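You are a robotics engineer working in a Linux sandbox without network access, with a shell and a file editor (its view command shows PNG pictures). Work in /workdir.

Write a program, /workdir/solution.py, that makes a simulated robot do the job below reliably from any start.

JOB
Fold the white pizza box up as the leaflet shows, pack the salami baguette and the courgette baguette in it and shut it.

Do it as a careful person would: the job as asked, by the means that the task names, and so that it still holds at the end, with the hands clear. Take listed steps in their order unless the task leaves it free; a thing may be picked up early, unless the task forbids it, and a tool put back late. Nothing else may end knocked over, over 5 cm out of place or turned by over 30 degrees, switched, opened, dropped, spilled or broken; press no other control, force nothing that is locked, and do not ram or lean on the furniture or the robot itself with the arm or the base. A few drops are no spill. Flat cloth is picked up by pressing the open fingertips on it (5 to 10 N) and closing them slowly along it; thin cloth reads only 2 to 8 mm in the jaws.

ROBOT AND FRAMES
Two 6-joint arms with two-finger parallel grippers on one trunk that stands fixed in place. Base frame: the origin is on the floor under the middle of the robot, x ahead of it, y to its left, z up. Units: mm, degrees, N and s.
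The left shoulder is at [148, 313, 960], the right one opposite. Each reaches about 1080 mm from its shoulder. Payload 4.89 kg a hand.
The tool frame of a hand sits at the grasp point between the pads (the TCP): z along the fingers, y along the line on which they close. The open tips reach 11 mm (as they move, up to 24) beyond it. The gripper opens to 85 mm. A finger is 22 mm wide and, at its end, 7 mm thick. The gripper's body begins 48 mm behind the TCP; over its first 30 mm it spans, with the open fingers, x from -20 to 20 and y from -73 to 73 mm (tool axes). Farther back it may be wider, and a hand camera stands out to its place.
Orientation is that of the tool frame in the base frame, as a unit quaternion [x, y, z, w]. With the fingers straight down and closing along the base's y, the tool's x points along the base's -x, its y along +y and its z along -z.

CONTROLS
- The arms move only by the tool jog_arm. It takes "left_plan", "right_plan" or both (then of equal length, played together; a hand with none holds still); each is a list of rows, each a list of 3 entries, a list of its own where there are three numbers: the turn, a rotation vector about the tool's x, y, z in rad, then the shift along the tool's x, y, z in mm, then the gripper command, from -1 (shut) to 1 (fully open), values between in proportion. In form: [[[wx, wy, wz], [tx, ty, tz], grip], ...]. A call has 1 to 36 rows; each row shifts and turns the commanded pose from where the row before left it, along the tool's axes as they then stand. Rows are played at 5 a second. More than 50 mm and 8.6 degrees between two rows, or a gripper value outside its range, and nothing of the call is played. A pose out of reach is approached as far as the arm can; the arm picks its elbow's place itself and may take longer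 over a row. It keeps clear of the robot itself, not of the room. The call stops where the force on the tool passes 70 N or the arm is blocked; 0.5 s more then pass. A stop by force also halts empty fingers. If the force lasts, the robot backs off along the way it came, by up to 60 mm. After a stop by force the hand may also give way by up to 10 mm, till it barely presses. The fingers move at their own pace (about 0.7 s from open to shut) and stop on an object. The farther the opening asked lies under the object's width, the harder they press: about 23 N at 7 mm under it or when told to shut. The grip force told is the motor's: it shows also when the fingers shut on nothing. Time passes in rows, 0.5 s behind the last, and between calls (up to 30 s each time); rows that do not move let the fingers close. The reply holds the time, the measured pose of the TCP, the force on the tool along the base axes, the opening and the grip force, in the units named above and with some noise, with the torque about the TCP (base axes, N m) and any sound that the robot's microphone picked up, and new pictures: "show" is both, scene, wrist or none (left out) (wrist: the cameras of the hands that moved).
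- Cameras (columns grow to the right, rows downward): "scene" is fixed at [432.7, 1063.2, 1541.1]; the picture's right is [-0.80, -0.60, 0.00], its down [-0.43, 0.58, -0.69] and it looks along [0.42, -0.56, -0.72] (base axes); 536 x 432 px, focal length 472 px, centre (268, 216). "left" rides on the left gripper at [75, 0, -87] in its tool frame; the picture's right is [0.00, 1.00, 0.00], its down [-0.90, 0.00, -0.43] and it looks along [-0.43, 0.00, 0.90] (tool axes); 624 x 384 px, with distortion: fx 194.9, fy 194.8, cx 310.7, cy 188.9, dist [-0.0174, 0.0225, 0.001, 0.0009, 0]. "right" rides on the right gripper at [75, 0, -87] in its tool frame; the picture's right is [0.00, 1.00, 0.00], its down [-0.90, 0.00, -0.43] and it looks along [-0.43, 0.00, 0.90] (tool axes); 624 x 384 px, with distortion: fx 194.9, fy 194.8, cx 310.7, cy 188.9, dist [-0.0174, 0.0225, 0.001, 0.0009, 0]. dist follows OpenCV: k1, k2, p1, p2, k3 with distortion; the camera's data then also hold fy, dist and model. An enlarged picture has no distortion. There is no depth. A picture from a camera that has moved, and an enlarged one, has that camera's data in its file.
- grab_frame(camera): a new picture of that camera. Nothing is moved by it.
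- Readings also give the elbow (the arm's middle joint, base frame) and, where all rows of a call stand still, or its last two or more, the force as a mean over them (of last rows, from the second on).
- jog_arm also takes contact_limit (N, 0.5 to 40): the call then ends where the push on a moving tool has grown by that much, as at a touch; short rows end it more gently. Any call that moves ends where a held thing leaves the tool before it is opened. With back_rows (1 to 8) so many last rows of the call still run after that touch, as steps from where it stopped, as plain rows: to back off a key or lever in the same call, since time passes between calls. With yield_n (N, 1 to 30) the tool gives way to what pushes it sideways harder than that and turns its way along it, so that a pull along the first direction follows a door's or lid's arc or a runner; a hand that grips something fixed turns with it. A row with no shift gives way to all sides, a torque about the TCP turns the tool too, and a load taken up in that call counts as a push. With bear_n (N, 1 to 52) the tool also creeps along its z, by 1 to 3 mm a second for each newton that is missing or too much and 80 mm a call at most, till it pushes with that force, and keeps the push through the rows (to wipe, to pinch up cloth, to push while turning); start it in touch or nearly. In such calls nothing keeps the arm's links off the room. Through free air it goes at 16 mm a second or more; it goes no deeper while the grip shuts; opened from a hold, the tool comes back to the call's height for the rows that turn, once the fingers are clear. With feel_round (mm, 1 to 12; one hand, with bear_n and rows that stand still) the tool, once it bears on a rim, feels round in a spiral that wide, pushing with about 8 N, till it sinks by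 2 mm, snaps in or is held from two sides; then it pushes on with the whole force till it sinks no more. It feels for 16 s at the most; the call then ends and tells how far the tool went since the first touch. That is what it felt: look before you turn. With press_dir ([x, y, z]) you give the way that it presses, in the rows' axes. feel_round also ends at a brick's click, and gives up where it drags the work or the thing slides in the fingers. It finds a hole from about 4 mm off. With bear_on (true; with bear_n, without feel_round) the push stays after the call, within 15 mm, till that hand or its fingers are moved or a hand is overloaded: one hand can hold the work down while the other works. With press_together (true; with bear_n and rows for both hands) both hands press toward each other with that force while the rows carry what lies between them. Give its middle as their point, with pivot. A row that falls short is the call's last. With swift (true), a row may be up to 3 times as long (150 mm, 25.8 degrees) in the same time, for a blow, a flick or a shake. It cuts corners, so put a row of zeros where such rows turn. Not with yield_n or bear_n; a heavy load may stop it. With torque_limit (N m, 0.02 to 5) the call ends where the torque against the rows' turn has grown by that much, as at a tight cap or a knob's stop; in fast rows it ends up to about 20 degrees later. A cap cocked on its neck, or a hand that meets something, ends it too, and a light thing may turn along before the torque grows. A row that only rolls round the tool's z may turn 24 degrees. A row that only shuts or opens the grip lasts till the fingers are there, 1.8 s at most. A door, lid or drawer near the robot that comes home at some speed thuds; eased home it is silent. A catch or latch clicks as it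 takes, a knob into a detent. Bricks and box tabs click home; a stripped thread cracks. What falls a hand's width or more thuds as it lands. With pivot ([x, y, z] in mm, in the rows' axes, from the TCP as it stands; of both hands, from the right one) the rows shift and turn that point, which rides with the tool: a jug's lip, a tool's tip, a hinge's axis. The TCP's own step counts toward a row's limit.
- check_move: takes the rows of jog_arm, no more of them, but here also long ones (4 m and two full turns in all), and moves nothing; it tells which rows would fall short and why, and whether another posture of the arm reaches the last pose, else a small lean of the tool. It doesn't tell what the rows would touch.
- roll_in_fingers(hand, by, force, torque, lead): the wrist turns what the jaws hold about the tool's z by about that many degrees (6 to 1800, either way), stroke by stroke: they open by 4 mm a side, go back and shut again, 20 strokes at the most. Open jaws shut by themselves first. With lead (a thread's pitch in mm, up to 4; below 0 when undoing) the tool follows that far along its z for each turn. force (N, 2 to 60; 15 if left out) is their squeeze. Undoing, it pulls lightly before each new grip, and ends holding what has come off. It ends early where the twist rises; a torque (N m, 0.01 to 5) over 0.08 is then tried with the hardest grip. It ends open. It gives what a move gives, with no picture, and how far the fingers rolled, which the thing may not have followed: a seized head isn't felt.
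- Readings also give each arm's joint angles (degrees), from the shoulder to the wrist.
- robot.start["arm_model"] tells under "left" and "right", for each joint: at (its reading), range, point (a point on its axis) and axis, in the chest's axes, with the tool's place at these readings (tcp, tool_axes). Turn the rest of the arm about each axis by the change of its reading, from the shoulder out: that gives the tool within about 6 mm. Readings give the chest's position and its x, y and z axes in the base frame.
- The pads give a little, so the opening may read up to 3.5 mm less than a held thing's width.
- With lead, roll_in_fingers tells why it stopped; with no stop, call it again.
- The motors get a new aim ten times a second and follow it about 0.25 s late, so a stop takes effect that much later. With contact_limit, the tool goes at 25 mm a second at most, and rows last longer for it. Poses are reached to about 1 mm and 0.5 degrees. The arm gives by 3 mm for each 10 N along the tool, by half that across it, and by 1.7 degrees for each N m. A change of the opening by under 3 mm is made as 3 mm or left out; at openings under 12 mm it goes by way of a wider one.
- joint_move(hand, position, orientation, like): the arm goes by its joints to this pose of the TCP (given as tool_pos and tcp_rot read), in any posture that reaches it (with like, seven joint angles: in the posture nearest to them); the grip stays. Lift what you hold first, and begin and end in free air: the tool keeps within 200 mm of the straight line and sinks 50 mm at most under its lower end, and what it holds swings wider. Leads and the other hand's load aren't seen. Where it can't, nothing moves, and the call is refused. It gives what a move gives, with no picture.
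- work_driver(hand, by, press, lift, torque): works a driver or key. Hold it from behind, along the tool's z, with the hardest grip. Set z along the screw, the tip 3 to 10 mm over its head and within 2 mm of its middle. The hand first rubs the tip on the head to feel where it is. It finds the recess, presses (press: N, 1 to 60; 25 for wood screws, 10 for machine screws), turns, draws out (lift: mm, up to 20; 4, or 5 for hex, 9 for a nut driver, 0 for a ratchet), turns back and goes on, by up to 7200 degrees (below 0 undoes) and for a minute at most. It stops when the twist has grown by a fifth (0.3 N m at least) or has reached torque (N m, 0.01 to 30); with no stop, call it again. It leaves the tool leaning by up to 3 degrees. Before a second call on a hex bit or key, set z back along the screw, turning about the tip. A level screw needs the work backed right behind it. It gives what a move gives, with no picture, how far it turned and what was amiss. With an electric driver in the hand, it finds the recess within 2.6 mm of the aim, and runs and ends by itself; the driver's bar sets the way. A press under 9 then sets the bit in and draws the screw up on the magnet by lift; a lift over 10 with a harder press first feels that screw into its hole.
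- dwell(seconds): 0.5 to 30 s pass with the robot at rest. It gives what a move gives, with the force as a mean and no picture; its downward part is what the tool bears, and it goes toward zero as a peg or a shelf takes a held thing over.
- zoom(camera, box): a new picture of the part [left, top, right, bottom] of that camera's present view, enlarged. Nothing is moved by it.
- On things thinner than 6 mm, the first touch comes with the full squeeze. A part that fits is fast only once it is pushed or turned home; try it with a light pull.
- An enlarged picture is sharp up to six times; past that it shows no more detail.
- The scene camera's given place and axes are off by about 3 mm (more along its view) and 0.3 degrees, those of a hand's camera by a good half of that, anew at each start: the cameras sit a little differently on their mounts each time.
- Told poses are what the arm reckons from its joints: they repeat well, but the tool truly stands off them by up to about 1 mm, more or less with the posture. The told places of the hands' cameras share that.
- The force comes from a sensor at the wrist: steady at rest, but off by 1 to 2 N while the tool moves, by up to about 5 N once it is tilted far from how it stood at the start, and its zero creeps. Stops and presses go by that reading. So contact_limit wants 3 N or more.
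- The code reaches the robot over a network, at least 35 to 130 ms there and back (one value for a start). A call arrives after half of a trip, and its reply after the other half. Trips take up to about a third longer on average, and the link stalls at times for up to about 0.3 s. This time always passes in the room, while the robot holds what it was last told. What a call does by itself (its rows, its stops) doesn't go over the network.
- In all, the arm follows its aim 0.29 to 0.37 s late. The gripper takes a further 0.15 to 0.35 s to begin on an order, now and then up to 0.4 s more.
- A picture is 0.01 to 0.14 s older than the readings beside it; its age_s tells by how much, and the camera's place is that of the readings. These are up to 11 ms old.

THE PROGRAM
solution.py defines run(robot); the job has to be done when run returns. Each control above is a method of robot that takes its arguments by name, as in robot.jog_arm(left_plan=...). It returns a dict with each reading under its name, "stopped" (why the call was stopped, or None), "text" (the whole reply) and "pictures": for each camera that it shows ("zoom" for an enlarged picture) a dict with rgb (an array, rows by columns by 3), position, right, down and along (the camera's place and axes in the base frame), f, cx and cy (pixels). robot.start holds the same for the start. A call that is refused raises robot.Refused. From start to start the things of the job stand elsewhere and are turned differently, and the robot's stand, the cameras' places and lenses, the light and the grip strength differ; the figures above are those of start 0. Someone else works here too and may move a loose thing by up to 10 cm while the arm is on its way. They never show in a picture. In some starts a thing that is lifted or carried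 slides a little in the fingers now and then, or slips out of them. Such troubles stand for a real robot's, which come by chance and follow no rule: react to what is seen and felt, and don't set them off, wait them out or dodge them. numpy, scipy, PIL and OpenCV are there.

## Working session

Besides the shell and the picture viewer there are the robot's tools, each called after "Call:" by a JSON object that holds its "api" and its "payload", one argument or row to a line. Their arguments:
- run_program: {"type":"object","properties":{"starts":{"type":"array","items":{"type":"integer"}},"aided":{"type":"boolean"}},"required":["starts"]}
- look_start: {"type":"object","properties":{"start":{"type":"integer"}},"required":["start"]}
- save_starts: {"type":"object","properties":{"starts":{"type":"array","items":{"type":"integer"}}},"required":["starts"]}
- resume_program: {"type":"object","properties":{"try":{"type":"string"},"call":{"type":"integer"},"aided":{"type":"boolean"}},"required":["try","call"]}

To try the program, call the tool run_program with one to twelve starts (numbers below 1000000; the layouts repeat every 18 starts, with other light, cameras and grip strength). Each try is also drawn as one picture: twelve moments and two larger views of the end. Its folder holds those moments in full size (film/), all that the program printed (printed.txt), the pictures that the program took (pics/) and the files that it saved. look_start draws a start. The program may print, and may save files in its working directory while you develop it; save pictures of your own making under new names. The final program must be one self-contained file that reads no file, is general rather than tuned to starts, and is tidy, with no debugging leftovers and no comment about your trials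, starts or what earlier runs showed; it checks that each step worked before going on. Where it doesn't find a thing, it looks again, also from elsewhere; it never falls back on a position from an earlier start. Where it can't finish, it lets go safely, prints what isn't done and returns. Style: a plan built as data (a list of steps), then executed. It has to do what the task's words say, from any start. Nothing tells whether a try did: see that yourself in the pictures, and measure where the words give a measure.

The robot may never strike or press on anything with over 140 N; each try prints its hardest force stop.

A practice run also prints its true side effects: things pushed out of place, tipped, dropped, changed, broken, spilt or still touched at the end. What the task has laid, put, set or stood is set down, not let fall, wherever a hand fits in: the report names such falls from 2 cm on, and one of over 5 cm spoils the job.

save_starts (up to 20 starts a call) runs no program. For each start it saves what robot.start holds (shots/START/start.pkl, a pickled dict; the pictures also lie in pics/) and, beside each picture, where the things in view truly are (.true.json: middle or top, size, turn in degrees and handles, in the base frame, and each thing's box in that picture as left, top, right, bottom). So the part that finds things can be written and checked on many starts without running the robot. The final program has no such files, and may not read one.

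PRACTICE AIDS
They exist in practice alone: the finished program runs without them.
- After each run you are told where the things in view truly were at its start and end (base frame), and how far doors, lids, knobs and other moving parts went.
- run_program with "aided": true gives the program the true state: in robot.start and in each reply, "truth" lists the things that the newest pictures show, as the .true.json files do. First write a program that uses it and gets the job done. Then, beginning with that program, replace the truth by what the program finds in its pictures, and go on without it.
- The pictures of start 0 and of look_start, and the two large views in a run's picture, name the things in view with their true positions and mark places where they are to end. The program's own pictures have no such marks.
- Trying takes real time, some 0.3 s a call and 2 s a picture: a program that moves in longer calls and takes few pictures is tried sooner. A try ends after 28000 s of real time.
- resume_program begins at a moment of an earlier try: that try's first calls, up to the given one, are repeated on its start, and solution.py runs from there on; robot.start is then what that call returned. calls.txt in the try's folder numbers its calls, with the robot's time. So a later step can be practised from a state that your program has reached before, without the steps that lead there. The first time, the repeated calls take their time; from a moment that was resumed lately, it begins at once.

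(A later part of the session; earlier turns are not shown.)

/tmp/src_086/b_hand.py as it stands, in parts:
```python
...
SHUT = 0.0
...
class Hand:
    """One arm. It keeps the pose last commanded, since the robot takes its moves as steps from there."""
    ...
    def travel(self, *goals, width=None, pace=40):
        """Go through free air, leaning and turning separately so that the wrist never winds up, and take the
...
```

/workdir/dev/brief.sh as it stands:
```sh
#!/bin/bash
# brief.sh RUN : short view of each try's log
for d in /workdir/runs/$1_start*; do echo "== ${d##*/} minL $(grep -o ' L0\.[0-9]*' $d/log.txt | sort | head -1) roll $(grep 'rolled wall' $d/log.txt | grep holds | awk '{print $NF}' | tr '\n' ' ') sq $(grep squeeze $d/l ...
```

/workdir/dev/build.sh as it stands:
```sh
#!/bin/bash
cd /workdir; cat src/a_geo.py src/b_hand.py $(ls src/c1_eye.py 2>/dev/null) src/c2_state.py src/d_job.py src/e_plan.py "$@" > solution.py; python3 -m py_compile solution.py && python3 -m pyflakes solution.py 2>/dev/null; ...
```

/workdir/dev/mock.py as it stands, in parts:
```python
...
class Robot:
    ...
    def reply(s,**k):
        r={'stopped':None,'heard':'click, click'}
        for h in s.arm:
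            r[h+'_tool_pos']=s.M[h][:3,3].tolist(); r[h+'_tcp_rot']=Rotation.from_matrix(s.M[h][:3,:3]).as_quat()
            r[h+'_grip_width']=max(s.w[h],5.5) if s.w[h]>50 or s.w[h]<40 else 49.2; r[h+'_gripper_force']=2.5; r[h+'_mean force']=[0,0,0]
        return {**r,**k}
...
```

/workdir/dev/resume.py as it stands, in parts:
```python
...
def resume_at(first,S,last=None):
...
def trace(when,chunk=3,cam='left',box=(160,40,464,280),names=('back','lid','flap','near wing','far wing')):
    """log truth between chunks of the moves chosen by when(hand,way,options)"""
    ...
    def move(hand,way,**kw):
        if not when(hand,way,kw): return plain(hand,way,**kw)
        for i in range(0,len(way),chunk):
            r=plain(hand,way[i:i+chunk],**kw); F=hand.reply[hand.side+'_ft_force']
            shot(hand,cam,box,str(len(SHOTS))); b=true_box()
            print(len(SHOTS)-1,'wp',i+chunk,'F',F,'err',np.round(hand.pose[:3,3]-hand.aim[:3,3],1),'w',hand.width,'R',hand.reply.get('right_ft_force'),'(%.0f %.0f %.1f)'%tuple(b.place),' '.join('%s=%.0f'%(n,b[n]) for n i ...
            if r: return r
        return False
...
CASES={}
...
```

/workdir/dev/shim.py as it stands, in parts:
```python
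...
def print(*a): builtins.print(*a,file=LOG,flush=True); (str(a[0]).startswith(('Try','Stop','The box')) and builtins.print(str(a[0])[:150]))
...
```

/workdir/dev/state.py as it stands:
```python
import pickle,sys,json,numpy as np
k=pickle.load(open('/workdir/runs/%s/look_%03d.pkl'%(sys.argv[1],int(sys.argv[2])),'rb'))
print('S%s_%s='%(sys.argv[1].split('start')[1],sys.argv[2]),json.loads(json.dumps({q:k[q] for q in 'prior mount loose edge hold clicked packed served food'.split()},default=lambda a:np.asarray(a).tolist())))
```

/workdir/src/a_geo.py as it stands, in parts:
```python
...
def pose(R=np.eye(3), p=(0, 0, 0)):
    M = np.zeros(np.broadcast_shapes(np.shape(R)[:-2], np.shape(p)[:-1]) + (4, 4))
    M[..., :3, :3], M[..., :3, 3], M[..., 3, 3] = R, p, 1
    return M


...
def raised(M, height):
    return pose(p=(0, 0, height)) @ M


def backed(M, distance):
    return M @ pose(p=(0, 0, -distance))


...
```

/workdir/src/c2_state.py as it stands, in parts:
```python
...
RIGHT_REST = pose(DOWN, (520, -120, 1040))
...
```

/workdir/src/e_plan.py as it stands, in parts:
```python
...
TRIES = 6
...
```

Call:
{"api": "run_program", "payload": {
  "starts": [987651,418207,7205,21601,21604,21607,21610,21614]
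}}

```text
start 987651: the program ran to its end; ended at 1196 s after 517 calls; force stops 0; side effects: none; picture: runs/097_start987651/film.png
truly, at the start (base frame, mm): white pizza box middle [799.0, 465.0, 741.0], turned -9.0 degrees; salami baguette middle [809.0, 173.0, 763.0], turned 95.0 degrees; white pizza box inside top [799.0, 466.0, 743.0], turned -9.0 degrees; courgette baguette middle [717.0, 172.0, 763.0], turned 87.0 degrees; white pizza box left side middle [685.0, 483.0, 741.0], turned to 0.0 degrees (shut 90.0, open 0.0); white pizza box left front ear middle [666.0, 362.0, 741.0], turned to -0.0 degrees (shut 90.0, open 0.0); white pizza box left back ear middle [704.0, 602.0, 741.0], turned to 0.0 degrees (shut 90.0, open 0.0)
truly, at the end (base frame, mm): white pizza box middle [708.0, 450.0, 741.0], turned 15.0 degrees; white pizza box inside top [708.0, 452.0, 743.0], turned 15.0 degrees; courgette baguette middle [670.0, 440.0, 754.0], turned 105.0 degrees; white pizza box lid middle [707.0, 457.0, 786.0], turned to 94.5 degrees (shut 90.0, open 0.0); white pizza box wall top middle [733.0, 360.0, 789.0], turned to 93.1 degrees (shut 90.0, open 0.0); white pizza box right lid wing middle [789.0, 477.0, 767.0], turned to 95.7 degrees (shut 90.0, open 0.0); white pizza box right side middle [797.0, 475.0, 766.0], turned to 89.7 degrees (shut 90.0, open 0.0); white pizza box right back ear middle [746.0, 558.0, 766.0], turned to 89.4 degrees (shut 90.0, open 0.0); white pizza box right front ear middle [793.0, 377.0, 766.0], turned to 89.6 degrees (shut 90.0, open 0.0); white pizza box back wall middle [683.0, 545.0, 766.0], turned to 87.5 degrees (shut 90.0, open 0.0); white pizza box inner wall middle [732.0, 364.0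, 766.0], turned to 86.0 degrees (shut 90.0, open 0.0); white pizza box lid flap middle [731.0, 368.0, 763.0], turned to 85.2 degrees (shut 90.0, open 0.0); white pizza box front wall middle [734.0, 357.0, 766.0], turned to 89.4 degrees (shut 90.0, open 0.0); white pizza box left lid wing middle [626.0, 432.0, 767.0], turned to 97.4 degrees (shut 90.0, open 0.0); white pizza box left side middle [620.0, 426.0, 766.0], turned to 89.6 degrees (shut 90.0, open 0.0); white pizza box left back ear middle [621.0, 523.0, 766.0], turned to 89.4 degrees (shut 90.0, open 0.0)
truly, parts that move: white pizza box left side turns from 90 (shut) to 0 (open) degrees: 0 at the start, 0 to 147.8 on the way, 89.6 at the end; white pizza box left front ear turns from 90 (shut) to 0 (open) degrees: -0 at the start, -27.8 to 152 on the way, 89.6 at the end; white pizza box left back ear turns from 90 (shut) to 0 (open) degrees: 0 at the start, -27.8 to 151.9 on the way, 89.4 at the end; white pizza box back wall turns from 90 (shut) to 0 (open) degrees: -0 at the start, -1.5 to 90.2 on the way, 87.5 at the end; white pizza box lid turns from 90 (shut) to 0 (open) degrees: 0 at the start, -2.9 to 94.5 on the way, 94.5 at the end; white pizza box right back ear turns from 90 (shut) to 0 (open) degrees: 0 at the start, -27.8 to 151.7 on the way, 89.4 at the end; white pizza box left lid wing turns from 90 (shut) to 0 (open) degrees: 0 at the start, 0 to 164.5 on the way, 97.4 at the end; white pizza box right side turns from 90 (shut) to 0 (open) degrees: 0 at the start, 0 to 147.8 on the way, 89.7 at the end
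Trying to fold the front wall up and roll it over: the left hand holds no rolled wall: the fingers stand at 19.2 mm.
The box is folded, packed and shut.

start 418207: the program ran to its end; ended at 1140 s after 506 calls; force stops 0; side effects: none; picture: runs/097_start418207/film.png
truly, at the start (base frame, mm): white pizza box middle [853.0, 483.0, 741.0], turned -3.0 degrees; salami baguette middle [819.0, 124.0, 763.0], turned 58.0 degrees; white pizza box inside top [853.0, 485.0, 743.0], turned -3.0 degrees; courgette baguette middle [746.0, 179.0, 763.0], turned 50.0 degrees; red plug middle [756.0, -58.0, 747.0], turned -81.0 degrees; white pizza box left side middle [738.0, 490.0, 741.0], turned to 0.0 degrees (shut 90.0, open 0.0); yellow plug middle [758.0, -198.0, 747.0], turned -81.0 degrees; white pizza box left back ear middle [744.0, 610.0, 741.0], turned to 0.0 degrees (shut 90.0, open 0.0); white pizza box left front ear middle [731.0, 368.0, 741.0], turned to -0.0 degrees (shut 90.0, open 0.0); serving board middle [783.0, 151.0, 746.0], turned 53.0 degrees
truly, at the end (base frame, mm): white pizza box middle [702.0, 455.0, 741.0], turned 13.0 degrees; white pizza box inside top [702.0, 457.0, 743.0], turned 13.0 degrees; courgette baguette middle [665.0, 443.0, 754.0], turned 103.0 degrees; white pizza box lid middle [701.0, 462.0, 786.0], turned to 94.5 degrees (shut 90.0, open 0.0); white pizza box wall top middle [724.0, 364.0, 789.0], turned to 93.1 degrees (shut 90.0, open 0.0); white pizza box right lid wing middle [784.0, 479.0, 767.0], turned to 96.0 degrees (shut 90.0, open 0.0); white pizza box right side middle [792.0, 476.0, 766.0], turned to 89.7 degrees (shut 90.0, open 0.0); white pizza box right front ear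 middle [785.0, 379.0, 766.0], turned to 89.6 degrees (shut 90.0, open 0.0); white pizza box inner wall middle [723.0, 368.0, 766.0], turned to 86.0 degrees (shut 90.0, open 0.0); white pizza box lid flap middle [722.0, 373.0, 763.0], turned to 85.2 degrees (shut 90.0, open 0.0); white pizza box back wall middle [680.0, 551.0, 766.0], turned to 87.5 degrees (shut 90.0, open 0.0); white pizza box front wall middle [725.0, 361.0, 766.0], turned to 89.4 degrees (shut 90.0, open 0.0); white pizza box left lid wing middle [619.0, 440.0, 767.0], turned to 96.8 degrees (shut 90.0, open 0.0); white pizza box left side middle [613.0, 435.0, 766.0], turned to 90.0 degrees (shut 90.0, open 0.0); white pizza box left front ear middle [663.0, 350.0, 766.0], turned to 89.6 degrees (shut 90.0, open 0.0); white pizza box left back ear middle [618.0, 532.0, 765.0], turned to 89.4 degrees (shut 90.0, open 0.0)
truly, parts that move: white pizza box left side turns from 90 (shut) to 0 (open) degrees: 0 at the start, 0 to 147.3 on the way, 90 at the end; white pizza box left back ear turns from 90 (shut) to 0 (open) degrees: 0 at the start, -27.6 to 152.7 on the way, 89.4 at the end; white pizza box left front ear turns from 90 (shut) to 0 (open) degrees: -0 at the start, -27.1 to 151.4 on the way, 89.6 at the end; white pizza box back wall turns from 90 (shut) to 0 (open) degrees: -0 at the start, -0.9 to 90.5 on the way, 87.5 at the end; white pizza box left lid wing turns from 90 (shut) to 0 (open) degrees: 0 at the start, 0 to 163.3 on the way, 96.8 at the end; white pizza box lid turns from 90 (shut) to 0 (open) degrees: 0 at the start, -2.9 to 94.5 on the way, 94.5 at the end; white pizza box right back ear turns from 90 (shut) to 0 (open) degrees: 0 at the start, -26.7 to 152.2 on the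 way, 89.4 at the end; white pizza box right side turns from 90 (shut) to 0 (open) degrees: 0 at the start, 0 to 147 on the way, 89.7 at the end
The box is folded, packed and shut.

start 7205: the program ran to its end; ended at 1102 s after 472 calls; force stops 0; side effects: none; picture: runs/097_start7205/film.png
truly, at the start (base frame, mm): white pizza box middle [738.0, 521.0, 741.0], turned -17.0 degrees; salami baguette middle [792.0, 232.0, 763.0], turned 171.0 degrees; white pizza box inside top [738.0, 523.0, 743.0], turned -17.0 degrees; courgette baguette middle [770.0, 142.0, 763.0], turned 163.0 degrees; white pizza box left front ear middle [592.0, 438.0, 741.0], turned to -0.0 degrees (shut 90.0, open 0.0); white pizza box left side middle [627.0, 555.0, 741.0], turned to 0.0 degrees (shut 90.0, open 0.0); red plug middle [756.0, -58.0, 747.0], turned -81.0 degrees; serving board middle [781.0, 188.0, 746.0], turned 166.0 degrees; white pizza box front wall middle [703.0, 406.0, 741.0], turned to -0.0 degrees (shut 90.0, open 0.0); white pizza box wall top middle [695.0, 380.0, 741.0], turned to -0.0 degrees (shut 90.0, open 0.0); white pizza box inner wall middle [687.0, 354.0, 741.0], turned to 0.0 degrees (shut 90.0, open 0.0); white pizza box left back ear middle [662.0, 670.0, 741.0], turned to 0.0 degrees (shut 90.0, open 0.0); yellow plug middle [758.0, -198.0, 747.0], turned -81.0 degrees
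truly, at the end (base frame, mm): white pizza box middle [709.0, 449.0, 741.0], turned 15.0 degrees; white pizza box inside top [708.0, 451.0, 743.0], turned 15.0 degrees; courgette baguette middle [672.0, 435.0, 754.0], turned 104.0 degrees; white pizza box lid middle [707.0, 456.0, 786.0], turned to 94.5 degrees (shut 90.0, open 0.0); white pizza box wall top middle [733.0, 359.0, 789.0], turned to 93.0 degrees (shut 90.0, open 0.0); white pizza box right lid wing middle [790.0, 476.0, 767.0], turned to 95.9 degrees (shut 90.0, open 0.0); white pizza box right side middle [797.0, 473.0, 766.0], turned to 89.7 degrees (shut 90.0, open 0.0); white pizza box right back ear middle [747.0, 556.0, 766.0], turned to 89.4 degrees (shut 90.0, open 0.0); white pizza box right front ear middle [793.0, 375.0, 766.0], turned to 89.6 degrees (shut 90.0, open 0.0); white pizza box inner wall middle [732.0, 363.0, 766.0], turned to 86.1 degrees (shut 90.0, open 0.0); white pizza box lid flap middle [731.0, 367.0, 763.0], turned to 85.2 degrees (shut 90.0, open 0.0); white pizza box back wall middle [683.0, 544.0, 766.0], turned to 87.5 degrees (shut 90.0, open 0.0); white pizza box front wall middle [734.0, 356.0, 766.0], turned to 89.4 degrees (shut 90.0, open 0.0); white pizza box left lid wing middle [626.0, 432.0, 767.0], turned to 96.0 degrees (shut 90.0, open 0.0); white pizza box left side middle [620.0, 425.0, 766.0], turned to 89.9 degrees (shut 90.0, open 0.0); white pizza box left back ear middle [622.0, 523.0, 766.0], turned to 89.4 degrees (shut 90.0, open 0.0)
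truly, parts that move: white pizza box left front ear turns from 90 (shut) to 0 (open) degrees: -0 at the start, -27 to 152.1 on the way, 89.6 at the end; white pizza box left side turns from 90 (shut) to 0 (open) degrees: 0 at the start, 0 to 147.3 on the way, 89.9 at the end; white pizza box front wall turns from 90 (shut) to 0 (open) degrees: -0 at the start, -0.3 to 90.5 on the way, 89.4 at the end; white pizza box wall top turns from 90 (shut) to 0 (open) degrees: -0 at the start, -0.1 to 94.8 on the way, 93 at the end; white pizza box inner wall turns from 90 (shut) to 0 (open) degrees: 0 at the start, -0.6 to 125.8 on the way, 86.1 at the end; white pizza box left back ear turns from 90 (shut) to 0 (open) degrees: 0 at the start, -27.5 to 152.1 on the way, 89.4 at the end; white pizza box back wall turns from 90 (shut) to 0 (open) degrees: -0 at the start, -0.9 to 90.5 on the way, 87.5 at the end; white pizza box right side turns from 90 (shut) to 0 (open) degrees: 0 at the start, 0 to 147.3 on the way, 89.7 at the end
The box is folded, packed and shut.

start 21601: the program ran to its end; ended at 1075 s after 468 calls; force stops 0; side effects: none; picture: runs/097_start21601/film.png
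truly, at the start (base frame, mm): white pizza box middle [748.0, 511.0, 741.0], turned -21.0 degrees; salami baguette middle [810.0, 183.0, 763.0], turned -133.0 degrees; white pizza box inside top [749.0, 512.0, 743.0], turned -21.0 degrees; courgette baguette middle [871.0, 114.0, 763.0], turned -141.0 degrees; white pizza box left front ear middle [597.0, 437.0, 741.0], turned to -0.0 degrees (shut 90.0, open 0.0); white pizza box left side middle [640.0, 551.0, 741.0], turned to 0.0 degrees (shut 90.0, open 0.0); red plug middle [756.0, -58.0, 747.0], turned -81.0 degrees; white pizza box front wall middle [706.0, 398.0, 741.0], turned to -0.0 degrees (shut 90.0, open 0.0); white pizza box wall top middle [696.0, 372.0, 741.0], turned to -0.0 degrees (shut 90.0, open 0.0); white pizza box inner wall middle [686.0, 347.0, 741.0], turned to 0.0 degrees (shut 90.0, open 0.0); white pizza box left back ear middle [683.0, 664.0, 741.0], turned to 0.0 degrees (shut 90.0, open 0.0); yellow plug middle [758.0, -198.0, 747.0], turned -81.0 degrees; white pizza box back wall middle [791.0, 624.0, 741.0], turned to -0.0 degrees (shut 90.0, open 0.0); serving board middle [840.0, 149.0, 746.0], turned -138.0 degrees; white pizza box right front ear middle [813.0, 355.0, 741.0], turned to -0.0 degrees (shut 90.0, open 0.0)
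truly, at the end (base frame, mm): white pizza box middle [706.0, 457.0, 741.0], turned 15.0 degrees; white pizza box inside top [705.0, 458.0, 743.0], turned 15.0 degrees; white pizza box lid middle [704.0, 463.0, 786.0], turned to 94.5 degrees (shut 90.0, open 0.0); white pizza box wall top middle [729.0, 366.0, 789.0], turned to 91.3 degrees (shut 90.0, open 0.0); white pizza box right lid wing middle [787.0, 482.0, 767.0], turned to 95.9 degrees (shut 90.0, open 0.0); white pizza box right side middle [794.0, 479.0, 766.0], turned to 89.7 degrees (shut 90.0, open 0.0); white pizza box right front ear middle [790.0, 382.0, 766.0], turned to 89.6 degrees (shut 90.0, open 0.0); white pizza box right back ear middle [745.0, 563.0, 766.0], turned to 89.4 degrees (shut 90.0, open 0.0); white pizza box inner wall middle [728.0, 370.0, 766.0], turned to 87.9 degrees (shut 90.0, open 0.0); white pizza box lid flap middle [727.0, 374.0, 763.0], turned to 85.2 degrees (shut 90.0, open 0.0); white pizza box front wall middle [730.0, 363.0, 766.0], turned to 89.4 degrees (shut 90.0, open 0.0); white pizza box back wall middle [681.0, 551.0, 766.0], turned to 87.5 degrees (shut 90.0, open 0.0); white pizza box left lid wing middle [622.0, 439.0, 767.0], turned to 95.5 degrees (shut 90.0, open 0.0); white pizza box left side middle [617.0, 434.0, 766.0], turned to 89.8 degrees (shut 90.0, open 0.0); white pizza box left front ear middle [669.0, 350.0, 766.0], turned to 89.6 degrees (shut 90.0, open 0.0); red plug middle [756.0, -58.0, 747.0], turned -81.0 degrees
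truly, parts that move: white pizza box left front ear turns from 90 (shut) to 0 (open) degrees: -0 at the start, -27.8 to 151.8 on the way, 89.6 at the end; white pizza box left side turns from 90 (shut) to 0 (open) degrees: 0 at the start, 0 to 147.7 on the way, 89.8 at the end; white pizza box front wall turns from 90 (shut) to 0 (open) degrees: -0 at the start, -1.7 to 90.6 on the way, 89.4 at the end; white pizza box wall top turns from 90 (shut) to 0 (open) degrees: -0 at the start, -0.6 to 94.6 on the way, 91.3 at the end; white pizza box inner wall turns from 90 (shut) to 0 (open) degrees: 0 at the start, -0.5 to 130 on the way, 87.9 at the end; white pizza box left back ear turns from 90 (shut) to 0 (open) degrees: 0 at the start, -27.8 to 152.1 on the way, 90.4 at the end; white pizza box back wall turns from 90 (shut) to 0 (open) degrees: -0 at the start, -1.6 to 90.5 on the way, 87.5 at the end; white pizza box right front ear turns from 90 (shut) to 0 (open) degrees: -0 at the start, -27.5 to 151.4 on the way, 89.6 at the end
The box is folded, packed and shut.

start 21604: the program ran to its end; ended at 1105 s after 481 calls; force stops 0; side effects: none; picture: runs/097_start21604/film.png
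truly, at the start (base frame, mm): white pizza box middle [746.0, 513.0, 741.0], turned -9.0 degrees; salami baguette middle [791.0, 159.0, 763.0], turned -55.0 degrees; white pizza box inside top [746.0, 515.0, 743.0], turned -9.0 degrees; courgette baguette middle [870.0, 205.0, 763.0], turned -63.0 degrees; white pizza box left side middle [632.0, 531.0, 741.0], turned to 0.0 degrees (shut 90.0, open 0.0); red plug middle [756.0, -58.0, 747.0], turned -81.0 degrees; white pizza box left front ear middle [614.0, 410.0, 741.0], turned to -0.0 degrees (shut 90.0, open 0.0); white pizza box left back ear middle [650.0, 649.0, 741.0], turned to 0.0 degrees (shut 90.0, open 0.0); yellow plug middle [758.0, -198.0, 747.0], turned -81.0 degrees; serving board middle [830.0, 182.0, 746.0], turned -60.0 degrees; white pizza box front wall middle [728.0, 394.0, 741.0], turned to -0.0 degrees (shut 90.0, open 0.0); white pizza box wall top middle [724.0, 367.0, 741.0], turned to -0.0 degrees (shut 90.0, open 0.0); white pizza box left lid wing middle [677.0, 766.0, 741.0], turned to 0.0 degrees (shut 90.0, open 0.0); white pizza box inner wall middle [720.0, 340.0, 741.0], turned to 0.0 degrees (shut 90.0, open 0.0)
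truly, at the end (base frame, mm): white pizza box middle [711.0, 456.0, 741.0], turned 14.0 degrees; white pizza box inside top [711.0, 458.0, 743.0], turned 14.0 degrees; courgette baguette middle [671.0, 450.0, 754.0], turned -76.0 degrees; white pizza box lid middle [710.0, 463.0, 786.0], turned to 94.5 degrees (shut 90.0, open 0.0); white pizza box wall top middle [733.0, 365.0, 789.0], turned to 92.8 degrees (shut 90.0, open 0.0); white pizza box right lid wing middle [793.0, 480.0, 767.0], turned to 96.2 degrees (shut 90.0, open 0.0); white pizza box right side middle [800.0, 478.0, 766.0], turned to 89.7 degrees (shut 90.0, open 0.0); white pizza box right front ear middle [794.0, 380.0, 766.0], turned to 89.6 degrees (shut 90.0, open 0.0); white pizza box inner wall middle [732.0, 369.0, 766.0], turned to 86.3 degrees (shut 90.0, open 0.0); white pizza box lid flap middle [731.0, 373.0, 763.0], turned to 85.2 degrees (shut 90.0, open 0.0); white pizza box front wall middle [734.0, 362.0, 766.0], turned to 89.4 degrees (shut 90.0, open 0.0); white pizza box back wall middle [688.0, 551.0, 766.0], turned to 87.5 degrees (shut 90.0, open 0.0); white pizza box left lid wing middle [627.0, 440.0, 767.0], turned to 95.5 degrees (shut 90.0, open 0.0); white pizza box left side middle [622.0, 434.0, 766.0], turned to 90.0 degrees (shut 90.0, open 0.0); white pizza box left front ear middle [673.0, 351.0, 766.0], turned to 89.6 degrees (shut 90.0, open 0.0); white pizza box left back ear middle [627.0, 532.0, 765.0], turned to 89.4 degrees (shut 90.0, open 0.0)
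truly, parts that move: white pizza box left side turns from 90 (shut) to 0 (open) degrees: 0 at the start, 0 to 147.7 on the way, 90 at the end; white pizza box left front ear turns from 90 (shut) to 0 (open) degrees: -0 at the start, -27.8 to 151.9 on the way, 89.6 at the end; white pizza box left back ear turns from 90 (shut) to 0 (open) degrees: 0 at the start, -27.8 to 151.6 on the way, 89.4 at the end; white pizza box front wall turns from 90 (shut) to 0 (open) degrees: -0 at the start, -1.8 to 90.6 on the way, 89.4 at the end; white pizza box wall top turns from 90 (shut) to 0 (open) degrees: -0 at the start, -0.1 to 94.6 on the way, 92.8 at the end; white pizza box left lid wing turns from 90 (shut) to 0 (open) degrees: 0 at the start, 0 to 161.6 on the way, 95.5 at the end; white pizza box inner wall turns from 90 (shut) to 0 (open) degrees: 0 at the start, 0 to 124.9 on the way, 86.3 at the end; white pizza box back wall turns from 90 (shut) to 0 (open) degrees: -0 at the start, -0.6 to 90.5 on the way, 87.5 at the end
The box is folded, packed and shut.

start 21607: the program ran to its end; ended at 1121 s after 480 calls; force stops 0; side effects: none; picture: runs/097_start21607/film.png
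truly, at the start (base frame, mm): white pizza box middle [758.0, 537.0, 741.0], turned 14.0 degrees; salami baguette middle [823.0, 193.0, 763.0], turned 89.0 degrees; white pizza box inside top [757.0, 538.0, 743.0], turned 14.0 degrees; courgette baguette middle [732.0, 203.0, 763.0], turned 81.0 degrees; white pizza box left back ear middle [616.0, 625.0, 741.0], turned to 0.0 degrees (shut 90.0, open 0.0); white pizza box left side middle [646.0, 508.0, 741.0], turned to 0.0 degrees (shut 90.0, open 0.0); white pizza box left lid wing middle [596.0, 743.0, 741.0], turned to 0.0 degrees (shut 90.0, open 0.0); white pizza box left front ear middle [676.0, 390.0, 741.0], turned to -0.0 degrees (shut 90.0, open 0.0); white pizza box back wall middle [728.0, 654.0, 741.0], turned to -0.0 degrees (shut 90.0, open 0.0); red plug middle [756.0, -8.0, 747.0], turned -81.0 degrees; white pizza box lid middle [700.0, 766.0, 741.0], turned to 0.0 degrees (shut 90.0, open 0.0); yellow plug middle [758.0, -148.0, 747.0], turned -81.0 degrees; serving board middle [778.0, 198.0, 746.0], turned 84.0 degrees; white pizza box front wall middle [787.0, 420.0, 741.0], turned to -0.0 degrees (shut 90.0, open 0.0); white pizza box wall top middle [794.0, 393.0, 741.0], turned to -0.0 degrees (shut 90.0, open 0.0)
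truly, at the end (base frame, mm): white pizza box middle [700.0, 454.0, 741.0], turned 15.0 degrees; white pizza box inside top [699.0, 456.0, 743.0], turned 15.0 degrees; courgette baguette middle [662.0, 441.0, 754.0], turned 105.0 degrees; white pizza box lid middle [698.0, 461.0, 786.0], turned to 94.5 degrees (shut 90.0, open 0.0); white pizza box wall top middle [724.0, 364.0, 789.0], turned to 92.9 degrees (shut 90.0, open 0.0); white pizza box right lid wing middle [781.0, 480.0, 767.0], turned to 95.7 degrees (shut 90.0, open 0.0); white pizza box right side middle [788.0, 478.0, 766.0], turned to 89.7 degrees (shut 90.0, open 0.0); white pizza box right back ear middle [738.0, 561.0, 766.0], turned to 89.4 degrees (shut 90.0, open 0.0); white pizza box right front ear middle [784.0, 380.0, 766.0], turned to 89.6 degrees (shut 90.0, open 0.0); white pizza box inner wall middle [723.0, 368.0, 766.0], turned to 86.3 degrees (shut 90.0, open 0.0); white pizza box lid flap middle [721.0, 372.0, 763.0], turned to 85.2 degrees (shut 90.0, open 0.0); white pizza box back wall middle [675.0, 549.0, 766.0], turned to 87.5 degrees (shut 90.0, open 0.0); white pizza box front wall middle [724.0, 361.0, 766.0], turned to 89.4 degrees (shut 90.0, open 0.0); white pizza box left lid wing middle [617.0, 437.0, 767.0], turned to 97.0 degrees (shut 90.0, open 0.0); white pizza box left side middle [611.0, 431.0, 766.0], turned to 89.9 degrees (shut 90.0, open 0.0); white pizza box left front ear middle [663.0, 348.0, 766.0], turned to 89.6 degrees (shut 90.0, open 0.0)
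truly, parts that move: white pizza box left back ear turns from 90 (shut) to 0 (open) degrees: 0 at the start, -27.8 to 152.3 on the way, 90.5 at the end; white pizza box left side turns from 90 (shut) to 0 (open) degrees: 0 at the start, 0 to 147.8 on the way, 89.9 at the end; white pizza box left lid wing turns from 90 (shut) to 0 (open) degrees: 0 at the start, 0 to 163.8 on the way, 97 at the end; white pizza box left front ear turns from 90 (shut) to 0 (open) degrees: -0 at the start, -27.8 to 151.6 on the way, 89.6 at the end; white pizza box back wall turns from 90 (shut) to 0 (open) degrees: -0 at the start, -0.8 to 90.5 on the way, 87.5 at the end; white pizza box lid turns from 90 (shut) to 0 (open) degrees: 0 at the start, -1.2 to 94.5 on the way, 94.5 at the end; white pizza box front wall turns from 90 (shut) to 0 (open) degrees: -0 at the start, -1.9 to 90.5 on the way, 89.4 at the end; white pizza box wall top turns from 90 (shut) to 0 (open) degrees: -0 at the start, -0 to 94.6 on the way, 92.9 at the end
The box is folded, packed and shut.

start 21610: the program ran to its end; ended at 1150 s after 490 calls; force stops 0; side effects: none; picture: runs/097_start21610/film.png
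truly, at the start (base frame, mm): white pizza box middle [744.0, 472.0, 741.0], turned -7.0 degrees; salami baguette middle [698.0, 122.0, 763.0], turned -84.0 degrees; white pizza box inside top [744.0, 474.0, 743.0], turned -7.0 degrees; courgette baguette middle [790.0, 124.0, 763.0], turned -92.0 degrees; white pizza box left side middle [629.0, 487.0, 741.0], turned to 0.0 degrees (shut 90.0, open 0.0); white pizza box left back ear middle [644.0, 606.0, 741.0], turned to 0.0 degrees (shut 90.0, open 0.0); white pizza box left front ear middle [614.0, 365.0, 741.0], turned to -0.0 degrees (shut 90.0, open 0.0); serving board middle [743.0, 123.0, 746.0], turned -89.0 degrees; white pizza box left lid wing middle [669.0, 723.0, 741.0], turned to 0.0 degrees (shut 90.0, open 0.0); red plug middle [756.0, -58.0, 747.0], turned -81.0 degrees; white pizza box back wall middle [759.0, 592.0, 741.0], turned to -0.0 degrees (shut 90.0, open 0.0); white pizza box inner wall middle [722.0, 298.0, 741.0], turned to 0.0 degrees (shut 90.0, open 0.0); white pizza box front wall middle [728.0, 352.0, 741.0], turned to -0.0 degrees (shut 90.0, open 0.0); white pizza box wall top middle [725.0, 325.0, 741.0], turned to -0.0 degrees (shut 90.0, open 0.0); white pizza box lid middle [773.0, 706.0, 741.0], turned to 0.0 degrees (shut 90.0, open 0.0); yellow plug middle [758.0, -198.0, 747.0], turned -81.0 degrees
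truly, at the end (base frame, mm): white pizza box middle [706.0, 453.0, 741.0], turned 14.0 degrees; salami baguette middle [746.0, 466.0, 754.0], turned -76.0 degrees; white pizza box inside top [706.0, 455.0, 743.0], turned 14.0 degrees; courgette baguette middle [666.0, 446.0, 754.0], turned -76.0 degrees; white pizza box lid middle [705.0, 460.0, 786.0], turned to 94.5 degrees (shut 90.0, open 0.0); white pizza box wall top middle [730.0, 362.0, 789.0], turned to 93.3 degrees (shut 90.0, open 0.0); white pizza box right lid wing middle [788.0, 478.0, 767.0], turned to 96.4 degrees (shut 90.0, open 0.0); white pizza box right side middle [795.0, 476.0, 766.0], turned to 89.6 degrees (shut 90.0, open 0.0); white pizza box right back ear middle [746.0, 560.0, 766.0], turned to 89.4 degrees (shut 90.0, open 0.0); white pizza box right front ear middle [790.0, 378.0, 766.0], turned to 89.6 degrees (shut 90.0, open 0.0); white pizza box inner wall middle [729.0, 366.0, 766.0], turned to 85.9 degrees (shut 90.0, open 0.0); white pizza box lid flap middle [728.0, 370.0, 763.0], turned to 85.2 degrees (shut 90.0, open 0.0); white pizza box back wall middle [682.0, 548.0, 766.0], turned to 87.5 degrees (shut 90.0, open 0.0); white pizza box front wall middle [730.0, 359.0, 766.0], turned to 89.4 degrees (shut 90.0, open 0.0); white pizza box left lid wing middle [623.0, 436.0, 767.0], turned to 96.3 degrees (shut 90.0, open 0.0); white pizza box left side middle [618.0, 430.0, 766.0], turned to 90.0 degrees (shut 90.0, open 0.0)
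truly, parts that move: white pizza box left side turns from 90 (shut) to 0 (open) degrees: 0 at the start, 0 to 147.4 on the way, 90 at the end; white pizza box left back ear turns from 90 (shut) to 0 (open) degrees: 0 at the start, -27.9 to 151.8 on the way, 90.3 at the end; white pizza box left front ear turns from 90 (shut) to 0 (open) degrees: -0 at the start, -27.4 to 151.6 on the way, 89.6 at the end; white pizza box left lid wing turns from 90 (shut) to 0 (open) degrees: 0 at the start, 0 to 162.7 on the way, 96.3 at the end; white pizza box back wall turns from 90 (shut) to 0 (open) degrees: -0 at the start, -1 to 90.5 on the way, 87.5 at the end; white pizza box inner wall turns from 90 (shut) to 0 (open) degrees: 0 at the start, -0.7 to 127.6 on the way, 85.9 at the end; white pizza box front wall turns from 90 (shut) to 0 (open) degrees: -0 at the start, -1.6 to 90.5 on the way, 89.4 at the end; white pizza box wall top turns from 90 (shut) to 0 (open) degrees: -0 at the start, -0.1 to 95 on the way, 93.3 at the end
The box is folded, packed and shut.

start 21614: the program ran to its end; ended at 1209 s after 494 calls; force stops 0; side effects: none; picture: runs/097_start21614/film.png
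truly, at the start (base frame, mm): white pizza box middle [795.0, 482.0, 741.0], turned 2.0 degrees; salami baguette middle [848.0, 166.0, 763.0], turned 134.0 degrees; white pizza box inside top [795.0, 483.0, 743.0], turned 2.0 degrees; courgette baguette middle [777.0, 109.0, 763.0], turned 126.0 degrees; white pizza box left side middle [680.0, 477.0, 741.0], turned to 0.0 degrees (shut 90.0, open 0.0); red plug middle [756.0, -58.0, 747.0], turned -81.0 degrees; white pizza box left front ear middle [685.0, 355.0, 741.0], turned to -0.0 degrees (shut 90.0, open 0.0); white pizza box left back ear middle [675.0, 597.0, 741.0], turned to 0.0 degrees (shut 90.0, open 0.0); serving board middle [813.0, 138.0, 746.0], turned 129.0 degrees; yellow plug middle [758.0, -198.0, 747.0], turned -81.0 degrees; white pizza box front wall middle [800.0, 361.0, 741.0], turned to -0.0 degrees (shut 90.0, open 0.0); white pizza box back wall middle [791.0, 602.0, 741.0], turned to -0.0 degrees (shut 90.0, open 0.0); white pizza box left lid wing middle [680.0, 717.0, 741.0], turned to 0.0 degrees (shut 90.0, open 0.0); white pizza box wall top middle [801.0, 334.0, 741.0], turned to -0.0 degrees (shut 90.0, open 0.0); white pizza box inner wall middle [802.0, 307.0, 741.0], turned to 0.0 degrees (shut 90.0, open 0.0); white pizza box lid middle [786.0, 718.0, 741.0], turned to 0.0 degrees (shut 90.0, open 0.0)
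truly, at the end (base frame, mm): white pizza box middle [704.0, 452.0, 741.0], turned 18.0 degrees; salami baguette middle [744.0, 462.0, 754.0], turned 108.0 degrees; white pizza box inside top [704.0, 454.0, 743.0], turned 18.0 degrees; courgette baguette middle [667.0, 437.0, 754.0], turned 108.0 degrees; white pizza box lid middle [702.0, 459.0, 786.0], turned to 94.5 degrees (shut 90.0, open 0.0); white pizza box wall top middle [733.0, 363.0, 789.0], turned to 93.3 degrees (shut 90.0, open 0.0); white pizza box right lid wing middle [784.0, 483.0, 767.0], turned to 95.9 degrees (shut 90.0, open 0.0); white pizza box right side middle [791.0, 481.0, 766.0], turned to 89.6 degrees (shut 90.0, open 0.0); white pizza box right front ear middle [793.0, 383.0, 766.0], turned to 89.6 degrees (shut 90.0, open 0.0); white pizza box right back ear middle [737.0, 561.0, 766.0], turned to 89.4 degrees (shut 90.0, open 0.0); white pizza box inner wall middle [732.0, 367.0, 766.0], turned to 85.9 degrees (shut 90.0, open 0.0); white pizza box lid flap middle [731.0, 371.0, 763.0], turned to 85.2 degrees (shut 90.0, open 0.0); white pizza box front wall middle [734.0, 360.0, 766.0], turned to 89.4 degrees (shut 90.0, open 0.0); white pizza box back wall middle [674.0, 545.0, 766.0], turned to 87.5 degrees (shut 90.0, open 0.0); white pizza box left lid wing middle [622.0, 430.0, 767.0], turned to 96.1 degrees (shut 90.0, open 0.0); white pizza box left side middle [617.0, 424.0, 766.0], turned to 89.6 degrees (shut 90.0, open 0.0)
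truly, parts that move: white pizza box left side turns from 90 (shut) to 0 (open) degrees: 0 at the start, 0 to 147.4 on the way, 89.6 at the end; white pizza box left front ear turns from 90 (shut) to 0 (open) degrees: -0 at the start, -27.5 to 151.6 on the way, 89.6 at the end; white pizza box left back ear turns from 90 (shut) to 0 (open) degrees: 0 at the start, -27.9 to 152.1 on the way, 88.7 at the end; white pizza box front wall turns from 90 (shut) to 0 (open) degrees: -0 at the start, -1.7 to 90.5 on the way, 89.4 at the end; white pizza box back wall turns from 90 (shut) to 0 (open) degrees: -0 at the start, -0.7 to 89 on the way, 87.5 at the end; white pizza box left lid wing turns from 90 (shut) to 0 (open) degrees: 0 at the start, 0 to 162.5 on the way, 96.1 at the end; white pizza box wall top turns from 90 (shut) to 0 (open) degrees: -0 at the start, -0.5 to 94.6 on the way, 93.3 at the end; white pizza box inner wall turns from 90 (shut) to 0 (open) degrees: 0 at the start, -0.8 to 125.6 on the way, 85.9 at the end
Trying to shut the lid and tuck its flap in: the right hand fell short of its goal.
The box is folded, packed and shut.
```

```bash
cd /workdir; dev/brief.sh 097 | grep -v "left-the-tool press_tabs"; grep -h "press 8[0-9]\." runs/097*/log.txt | cut -c1-100
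```

```text
== 097_start21601 minL  L0.53 roll 10.8  sq 49.3:2.20 49.3:1.53 
   [41] left-the-tool rise drag_blank row 4 (left hand):  [-0.6, -0.3, 0.4]
[468] t=1075 (705.3 456.0 14.7) L0.75  back=87 lid=95 flap=54 top=90 s c
== 097_start21604 minL  L0.46 roll 9.2  sq 49.3:1.23 48.9:2.40 49.3:1.50 
   [41] left-the-tool rise drag_blank row 4 (left hand):  [-0.2, 0.4, 0.0]
   [469] left-the-tool follow shut_lid row 27 (left hand): [-3.1, 0.9, 18.6]
[481] t=1105 (710.3 456.3 13.9) L0.76  back=87 lid=94 flap=55 top=90 s c
== 097_start21607 minL  L0.50 roll 10.3  sq 49.3:0.60 48.9:1.90 49.3:1.60 
   [42] left-the-tool rise drag_blank row 4 (left hand):  [-0.2, -0.5, -0.4]
[480] t=1120 (699.3 454.3 14.7) L0.73  back=87 lid=95 flap=53 top=90 c s
== 097_start21610 minL  L0.52 roll 12.4  sq 49.3:0.40 48.9:0.97 48.5:1.50 49.3:1.17 48.9:1.57 
   [42] left-the-tool rise drag_blank row 4 (left hand):  [0.4, -0.3, 0.4]
[490] t=1150 (706.6 453.2 14.3) L0.75  back=87 lid=95 flap=54 top=90 s c
== 097_start21614 minL  L0.46 roll 11.7  sq 49.3:1.37 49.3:0.93 48.9:1.67 
   [41] left-the-tool rise drag_blank row 4 (left hand):  [0.4, -0.3, 0.3]
Trying to shut the lid and tuck its flap in: the right hand fell short of its goal.
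[494] t=1209 (704.1 452.9 17.9) L0.73  back=87 lid=95 flap=54 top=90 s c
== 097_start418207 minL  L0.48 roll 10.8  sq 49.3:1.17 48.9:1.87 49.3:1.10 48.9:1.97 
   [43] left-the-tool rise drag_blank row 4 (left hand):  [-0.3, 0.1, -0.1]
[506] t=1140 (701.8 454.7 13.3) L0.73  back=87 lid=95 flap=54 top=90 s c
== 097_start7205 minL  L0.59 roll 11.8  sq 49.3:1.57 49.3:1.30 48.9:1.87 
[472] t=1102 (709.1 449.9 15.1) L0.77  back=87 lid=95 flap=54 top=90 s c
== 097_start987651 minL  L0.59 roll 19.2 mm. 10.8  sq 49.3:1.80 49.3:1.30 48.9:2.33 
   [42] left-the-tool rise drag_blank row 4 (left hand):  [0.1, 0.0, -0.2]
Trying to fold the front wall up and roll it over: the left hand holds no rolled wall: the fingers stand at 19.2 mm.
   [237] left hand out of reach, approached as far as the arm can row 9 (row 9: joint 3 at its end (1 is at the shoulder); short b
[517] t=1196 (708.3 449.8 15.7) L0.75  back=87 lid=95 flap=54 top=90 s c
   [195] press 85.6 [-0.5, -1.07, 14.5] [1.29, -3.37, 7.49] [571.8, 483.8, 813.8]
   [195] press 85.6 [-2.28, 0.5, 15.27] [-1.64, 0.95, 5.15] [574.6, 482.7, 813.2]
   [196] press 85.6 [-1.26, -0.16, 16.23] [0.96, -1.23, 0.84] [568.4, 481.8, 814.4]
   [196] press 85.7 [-0.18, -0.32, 15.24] [-1.18, 1.05, 6.0] [572.8, 481.5, 814.2]
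   [195] press 85.5 [-1.68, 0.31, 15.82] [-1.98, -0.75, 3.71] [576.1, 481.8, 814.1]
   [197] press 85.7 [-1.85, 0.72, 15.06] [-1.89, -1.8, 6.13] [570.5, 481.5, 814.0]
   [194] press 85.5 [-0.96, 0.81, 13.85] [2.55, -0.06, 3.29] [577.9, 483.3, 813.9]
   [196] press 85.5 [1.21, 0.45, 13.02] [0.9, -0.45, 5.47] [571.7, 481.1, 814.7]
```

```bash
cd /workdir; sed -n '/\[17[0-9]\] holds left card/,/\[29[0-9]\]/p' runs/097_start987651/log.txt | grep -v "press 9\|press 10"| cut -c1-190 | head -30; echo; sed -n '/\[4[3-4][0-9]\] t=/,$p' runs/097_start21614/log.txt | cut -c1-170; echo; grep -h "\] t=" runs/097_start987651/log.txt | head -12 | cut -c1-150
```

```text
   [178] holds left card 3.2
[188] t=461 (661.0 527.7 -28.8) L0.76  near=87 nfe=91 nbe=89 far=87 ffe=91 fbe=90 inner=46
   [191] STOP stopped in row 18 (left hand): the force on the tool changed by as muc
   [196] press 85.5 [1.21, 0.45, 13.02] [0.9, -0.45, 5.47] [571.7, 481.1, 814.7]
   [205] holds left rolled wall 19.2
Trying to fold the front wall up and roll it over: the left hand holds no rolled wall: the fingers stand at 19.2 mm.
[218] t=528 (658.2 498.1 -56.7) L0.72  front=51 top=30 inner=65
   [223] holds left side 2.9
[232] t=561 (683.7 459.3 17.7) L0.73  front=51 top=30 inner=65
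   [236] holds right side wall 2.9
   [237] left hand out of reach, approached as far as the arm can row 9 (row 9: joint 3 at its end (1 is at the shoulder); short by 10.0 mm and 2.0 degrees)
   [246] holds left rolled wall 10.8
   [261] heard click, click
[282] t=669 (710.6 498.6 -29.1) L0.68  front=90 top=90 inner=90
   [287] holds left side 2.9
[295] t=698 (682.9 460.2 18.1) L0.72  front=90 top=90 inner=90


[17] t=24 (800.5 467.1 -8.8) L0.90  
[35] t=62 (799.3 464.8 -8.8) L0.90  
[47] t=89 (669.8 521.3 -10.0) L0.92  
[62] t=138 (669.0 522.5 -9.6) L0.83  near=88 nfe=-13 nbe=-14
[75] t=164 (663.4 525.5 -29.8) L0.83  near=88 nfe=-13 nbe=-13
[97] t=225 (662.4 525.5 -29.4) L0.82  near=88 nfe=-13 nbe=-13 far=88 ffe=-13 fbe=-14
[121] t=287 (662.5 525.3 -29.5) L0.82  near=88 nfe=-13 nbe=-13 far=87 ffe=91 fbe=-14
[137] t=331 (662.2 526.0 -29.4) L0.81  near=88 nfe=-13 nbe=-13 far=87 ffe=91 fbe=90
[153] t=376 (662.2 526.0 -29.4) L0.82  near=87 nfe=-13 nbe=90 far=87 ffe=90 fbe=90
[169] t=420 (662.2 525.9 -29.3) L0.82  near=87 nfe=91 nbe=90 far=87 ffe=91 fbe=90
[188] t=461 (661.0 527.7 -28.8) L0.76  near=87 nfe=91 nbe=89 far=87 ffe=91 fbe=90 inner=46
[218] t=528 (658.2 498.1 -56.7) L0.72  front=51 top=30 inner=65
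```

```bash
cd /workdir; tail -32 runs/097_start21614/log.txt | cut -c1-170; sed -n 196,218p runs/097_start987651/calls.txt | tr '\n' ';'; ls runs/097_start987651/film runs/097_start21614/film
```

```text
[351] t=863 (716.8 460.6 -0.0) L0.59  flap=67 nw=73 fw=97 top=90
   [355] holds right side wall 2.9
[366] t=909 (716.9 460.5 -0.2) L0.55  flap=67 nw=97 fw=97 top=90
   [375] holds left side 2.9
[383] t=946 (708.1 454.6 13.6) L0.58  flap=67 nw=97 fw=97 top=90
   [392] STOP stopped in row 36 (left hand): the force on the tool changed by as muc
   [400] squeeze 49.3 -> 49.7 1.37
   held {'sal': [848.5, 172.0, 134.0, 804.4]} [847.4 169.8 829.5]
   held {'sal': [749.5, 465.4, 104.0, 804.5]} [747.5 464.  829.5]
[415] t=1008 (709.8 454.6 13.7) L0.57  flap=66 nw=97 fw=97 top=90 s
   [424] STOP stopped in row 36 (left hand): the force on the tool changed by as muc
   [432] squeeze 49.3 -> 49.7 0.93
   [439] squeeze 48.9 -> 49.7 1.67
   held {'cou': [778.1, 114.5, 126.0, 804.6]} [777.6 112.5 829.5]
   held {'cou': [674.4, 448.1, 104.0, 804.3]} [672.8 446.4 829.4]
[454] t=1080 (709.8 454.6 13.6) L0.58  flap=66 nw=97 fw=97 top=90 s c
   [458] bear [-4.4, -2.6, 16.7] [-0.1  1.4 -2.1] 
   [461] shut [-0.5, 0.8, 0.5] 73.6 [-0.9, 0.2, 17.9] [652.2, 333.5, 807.9] 
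   [462] shut [-0.8, -1.6, 1.9] 73.6 [-1.0, 1.6, 17.8] [651.8, 333.9, 807.7] 
   [463] shut [0.0, -2.0, 4.2] 54.3 [-1.6, 0.4, 16.6] [651.7, 333.6, 807.4] 
   [464] shut [-1.0, 1.4, 3.3] 85.3 [-2.6, -0.5, 16.6] [651.7, 333.4, 807.4] 
Trying to shut the lid and tuck its flap in: the right hand fell short of its goal.
[474] t=1145 (709.5 456.2 14.3) L0.57  back=47 lid=49 flap=65 top=90 s c
   [478] bear [-3.4, 0.6, 17.8] [-0.   1.8 -2.9] 
   [481] shut [-0.5, 0.4, 0.5] 74.4 [-1.5, 1.6, 17.5] [652.8, 333.8, 808.6] 
   [482] shut [-0.2, -0.4, 0.4] 73.3 [-1.7, 0.0, 18.2] [652.6, 334.0, 808.5] 
   [483] shut [1.7, -0.5, 5.2] 54.3 [-1.4, 0.5, 16.6] [652.6, 334.2, 808.1] 
   [484] shut [-0.6, 2.4, 2.7] 85.3 [-1.5, 0.0, 16.8] [652.6, 334.1, 808.1] 
   [488] shut [0.6, 0.1, 1.6] 84.8 [-0.4, -0.9, -0.3] [518.6, -115.8, 1036.5] 
   [489] shut [0.1, 0.0, 0.3] 84.8 [-0.5, -0.4, -0.5] [518.6, -115.8, 1036.5] 
[494] t=1209 (704.1 452.9 17.9) L0.73  back=87 lid=95 flap=54 top=90 s c
The box is folded, packed and shut.
196 485.8 s dwell;197 487.9 s jog_arm;198 489.5 s jog_arm;199 491.6 s jog_arm;200 493.6 s jog_arm;201 499.2 s jog_arm;202 500.2 s dwell;203 501.3 s dwell;204 502.3 s dwell;205 503.4 s dwell;206 505.2 s jog_arm;207 506.3 s dwell;208 507.4 s dwell;209 511.0 s jog_arm;210 512.9 s jog_arm;211 514.6 s jog_arm;212 518.5 s jog_arm;213 520.3 s jog_arm;214 521.4 s dwell;215 521.4 s zoom;216 526.4 s jog_arm;217 527.5 s dwell;218 527.5 s zoom;runs/097_start21614/film:
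00_0s.png
01_42s.png
02_83s.png
03_133s.png
04_189s.png
05_286s.png
06_400s.png
07_556s.png
08_774s.png
09_908s.png
10_1061s.png
11_1209s.png

runs/097_start987651/film:
00_0s.png
01_35s.png
02_81s.png
03_130s.png
04_184s.png
05_274s.png
06_383s.png
07_540s.png
08_749s.png
09_875s.png
10_1024s.png
11_1196s.png
```

```bash
cd /workdir; sed -n 462,475p runs/097_start21614/calls.txt | tr '\n' ';'; sed -n 483,490p runs/097_start21614/calls.txt | tr '\n' ';'
python3 dev/state.py 097_start987651 188 > /tmp/s.py
cat > /tmp/t.py <<'E'
def c1():
    resume_at('roll it over',S987651_188,'roll it over')
    global TRIES; TRIES=1
    trace(lambda h,w,k: h.side=='left' and sys._getframe(2).f_code.co_name in ('lock_front_wall',) or sys._getframe(2).f_code.co_name=='roll_front_wall' and CLOCK[0]>487, chunk=3,box=(130,20,494,300),names=('front','top','inner','near front ear','far front ear','near','far'))
CASES[461]=c1
_run3=run
def run(robot):
    if robot.start['clock']<1000: return _run3(robot)
    h=Hand(robot,'right'); h.opening=SHUT
    def say(): print(np.round(h.pose[:3,3],1),np.round(h.pose[:3,3]-h.aim[:3,3],1),h.reply['right_ft_force'],h.reply.get('left_ft_force'),h.reply['text'][:300].replace('\n',' | '))
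    say()
    h.move([(raised(h.aim,24),None,4)],give=100); say()
    h.move([(backed(h.aim,70),None,15)],give=100); say()
    a=h.aim
    try: h.travel(backed(raised(h.aim, 25), 80), RIGHT_REST)
    except Trouble as e: print(e)
    say()
E
dev/build.sh dev/shim.py dev/resume.py /tmp/s.py /tmp/t.py
```

```text
462 1115.0 s jog_arm;463 1121.8 s jog_arm;464 1124.2 s jog_arm;465 1126.3 s jog_arm;466 1127.9 s jog_arm;467 1129.0 s dwell;468 1133.3 s jog_arm;469 1135.3 s jog_arm;470 1137.1 s jog_arm;471 1142.0 s jog_arm;472 1143.5 s jog_arm;473 1144.7 s dwell;474 1144.8 s zoom;475 1155.0 s jog_arm;483 1186.1 s jog_arm;484 1188.5 s jog_arm;485 1190.5 s jog_arm;486 1192.3 s jog_arm;487 1197.3 s jog_arm;488 1199.5 s jog_arm;489 1202.3 s jog_arm;490 1204.1 s jog_arm;
```

Call:
{"api": "resume_program", "payload": {
  "try": "097_start987651",
  "call": 188,
  "aided": true
}}

```text
start 987651: the program ran to its end; ended at 586 s after 82 calls; force stops 0; side effects: none; picture: runs/098_start987651/film.png
truly, at the start (base frame, mm): white pizza box middle [799.0, 465.0, 741.0], turned -9.0 degrees; salami baguette middle [809.0, 173.0, 763.0], turned 95.0 degrees; white pizza box inside top [799.0, 466.0, 743.0], turned -9.0 degrees; courgette baguette middle [717.0, 172.0, 763.0], turned 87.0 degrees; white pizza box left side middle [685.0, 483.0, 741.0], turned to 0.0 degrees (shut 90.0, open 0.0); white pizza box left front ear middle [666.0, 362.0, 741.0], turned to -0.0 degrees (shut 90.0, open 0.0); white pizza box left back ear middle [704.0, 602.0, 741.0], turned to 0.0 degrees (shut 90.0, open 0.0)
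truly, at the end (base frame, mm): white pizza box middle [712.0, 497.0, 742.0], turned -30.0 degrees; salami baguette middle [809.0, 173.0, 763.0], turned 95.0 degrees; white pizza box inside top [713.0, 499.0, 743.0], turned -30.0 degrees; courgette baguette middle [717.0, 172.0, 763.0], turned 87.0 degrees; white pizza box right back ear middle [814.0, 546.0, 766.0], turned to 90.2 degrees (shut 90.0, open 0.0); white pizza box left back ear middle [702.0, 610.0, 766.0], turned to 90.3 degrees (shut 90.0, open 0.0); white pizza box back wall middle [772.0, 602.0, 742.0], turned to -0.0 degrees (shut 90.0, open 0.0); white pizza box right side middle [792.0, 452.0, 766.0], turned to 89.7 degrees (shut 90.0, open 0.0); white pizza box lid middle [829.0, 703.0, 741.0], turned to 0.0 degrees (shut 90.0, open 0.0); white pizza box right lid wing middle [923.0, 653.0, 742.0], turned to 0.1 degrees (shut 90.0, open 0.0); white pizza box left side middle [633.0, 543.0, 766.0], turned to 89.7 degrees (shut 90.0, open 0.0); white pizza box wall top middle [666.0, 416.0, 789.0], turned to 92.7 degrees (shut 90.0, open 0.0); leaflet middle [1102.0, 643.0, 873.0], turned -75.0 degrees; white pizza box left lid wing middle [739.0, 758.0, 742.0], turned to 1.3 degrees (shut 90.0, open 0.0); red plug middle [756.0, -58.0, 747.0], turned -81.0 degrees; yellow plug middle [758.0, -198.0, 747.0], turned -81.0 degrees
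truly, parts that move: white pizza box left side turns from 90 (shut) to 0 (open) degrees: 0 at the start, 0 to 147.8 on the way, 89.7 at the end; white pizza box left front ear turns from 90 (shut) to 0 (open) degrees: -0 at the start, -27.8 to 152 on the way, 89.6 at the end; white pizza box left back ear turns from 90 (shut) to 0 (open) degrees: 0 at the start, -27.8 to 151.9 on the way, 90.3 at the end; white pizza box back wall turns from 90 (shut) to 0 (open) degrees: -0 at the start, -1.5 to 1.7 on the way, -0 at the end; white pizza box lid turns from 90 (shut) to 0 (open) degrees: 0 at the start, -0.6 to 0.2 on the way, 0 at the end; white pizza box right back ear turns from 90 (shut) to 0 (open) degrees: 0 at the start, -27.8 to 151.7 on the way, 90.2 at the end; white pizza box left lid wing turns from 90 (shut) to 0 (open) degrees: 0 at the start, 0 to 1.4 on the way, 1.3 at the end; white pizza box right side turns from 90 (shut) to 0 (open) degrees: 0 at the start, 0 to 147.8 on the way, 89.7 at the end
The box is folded, packed and shut.
```

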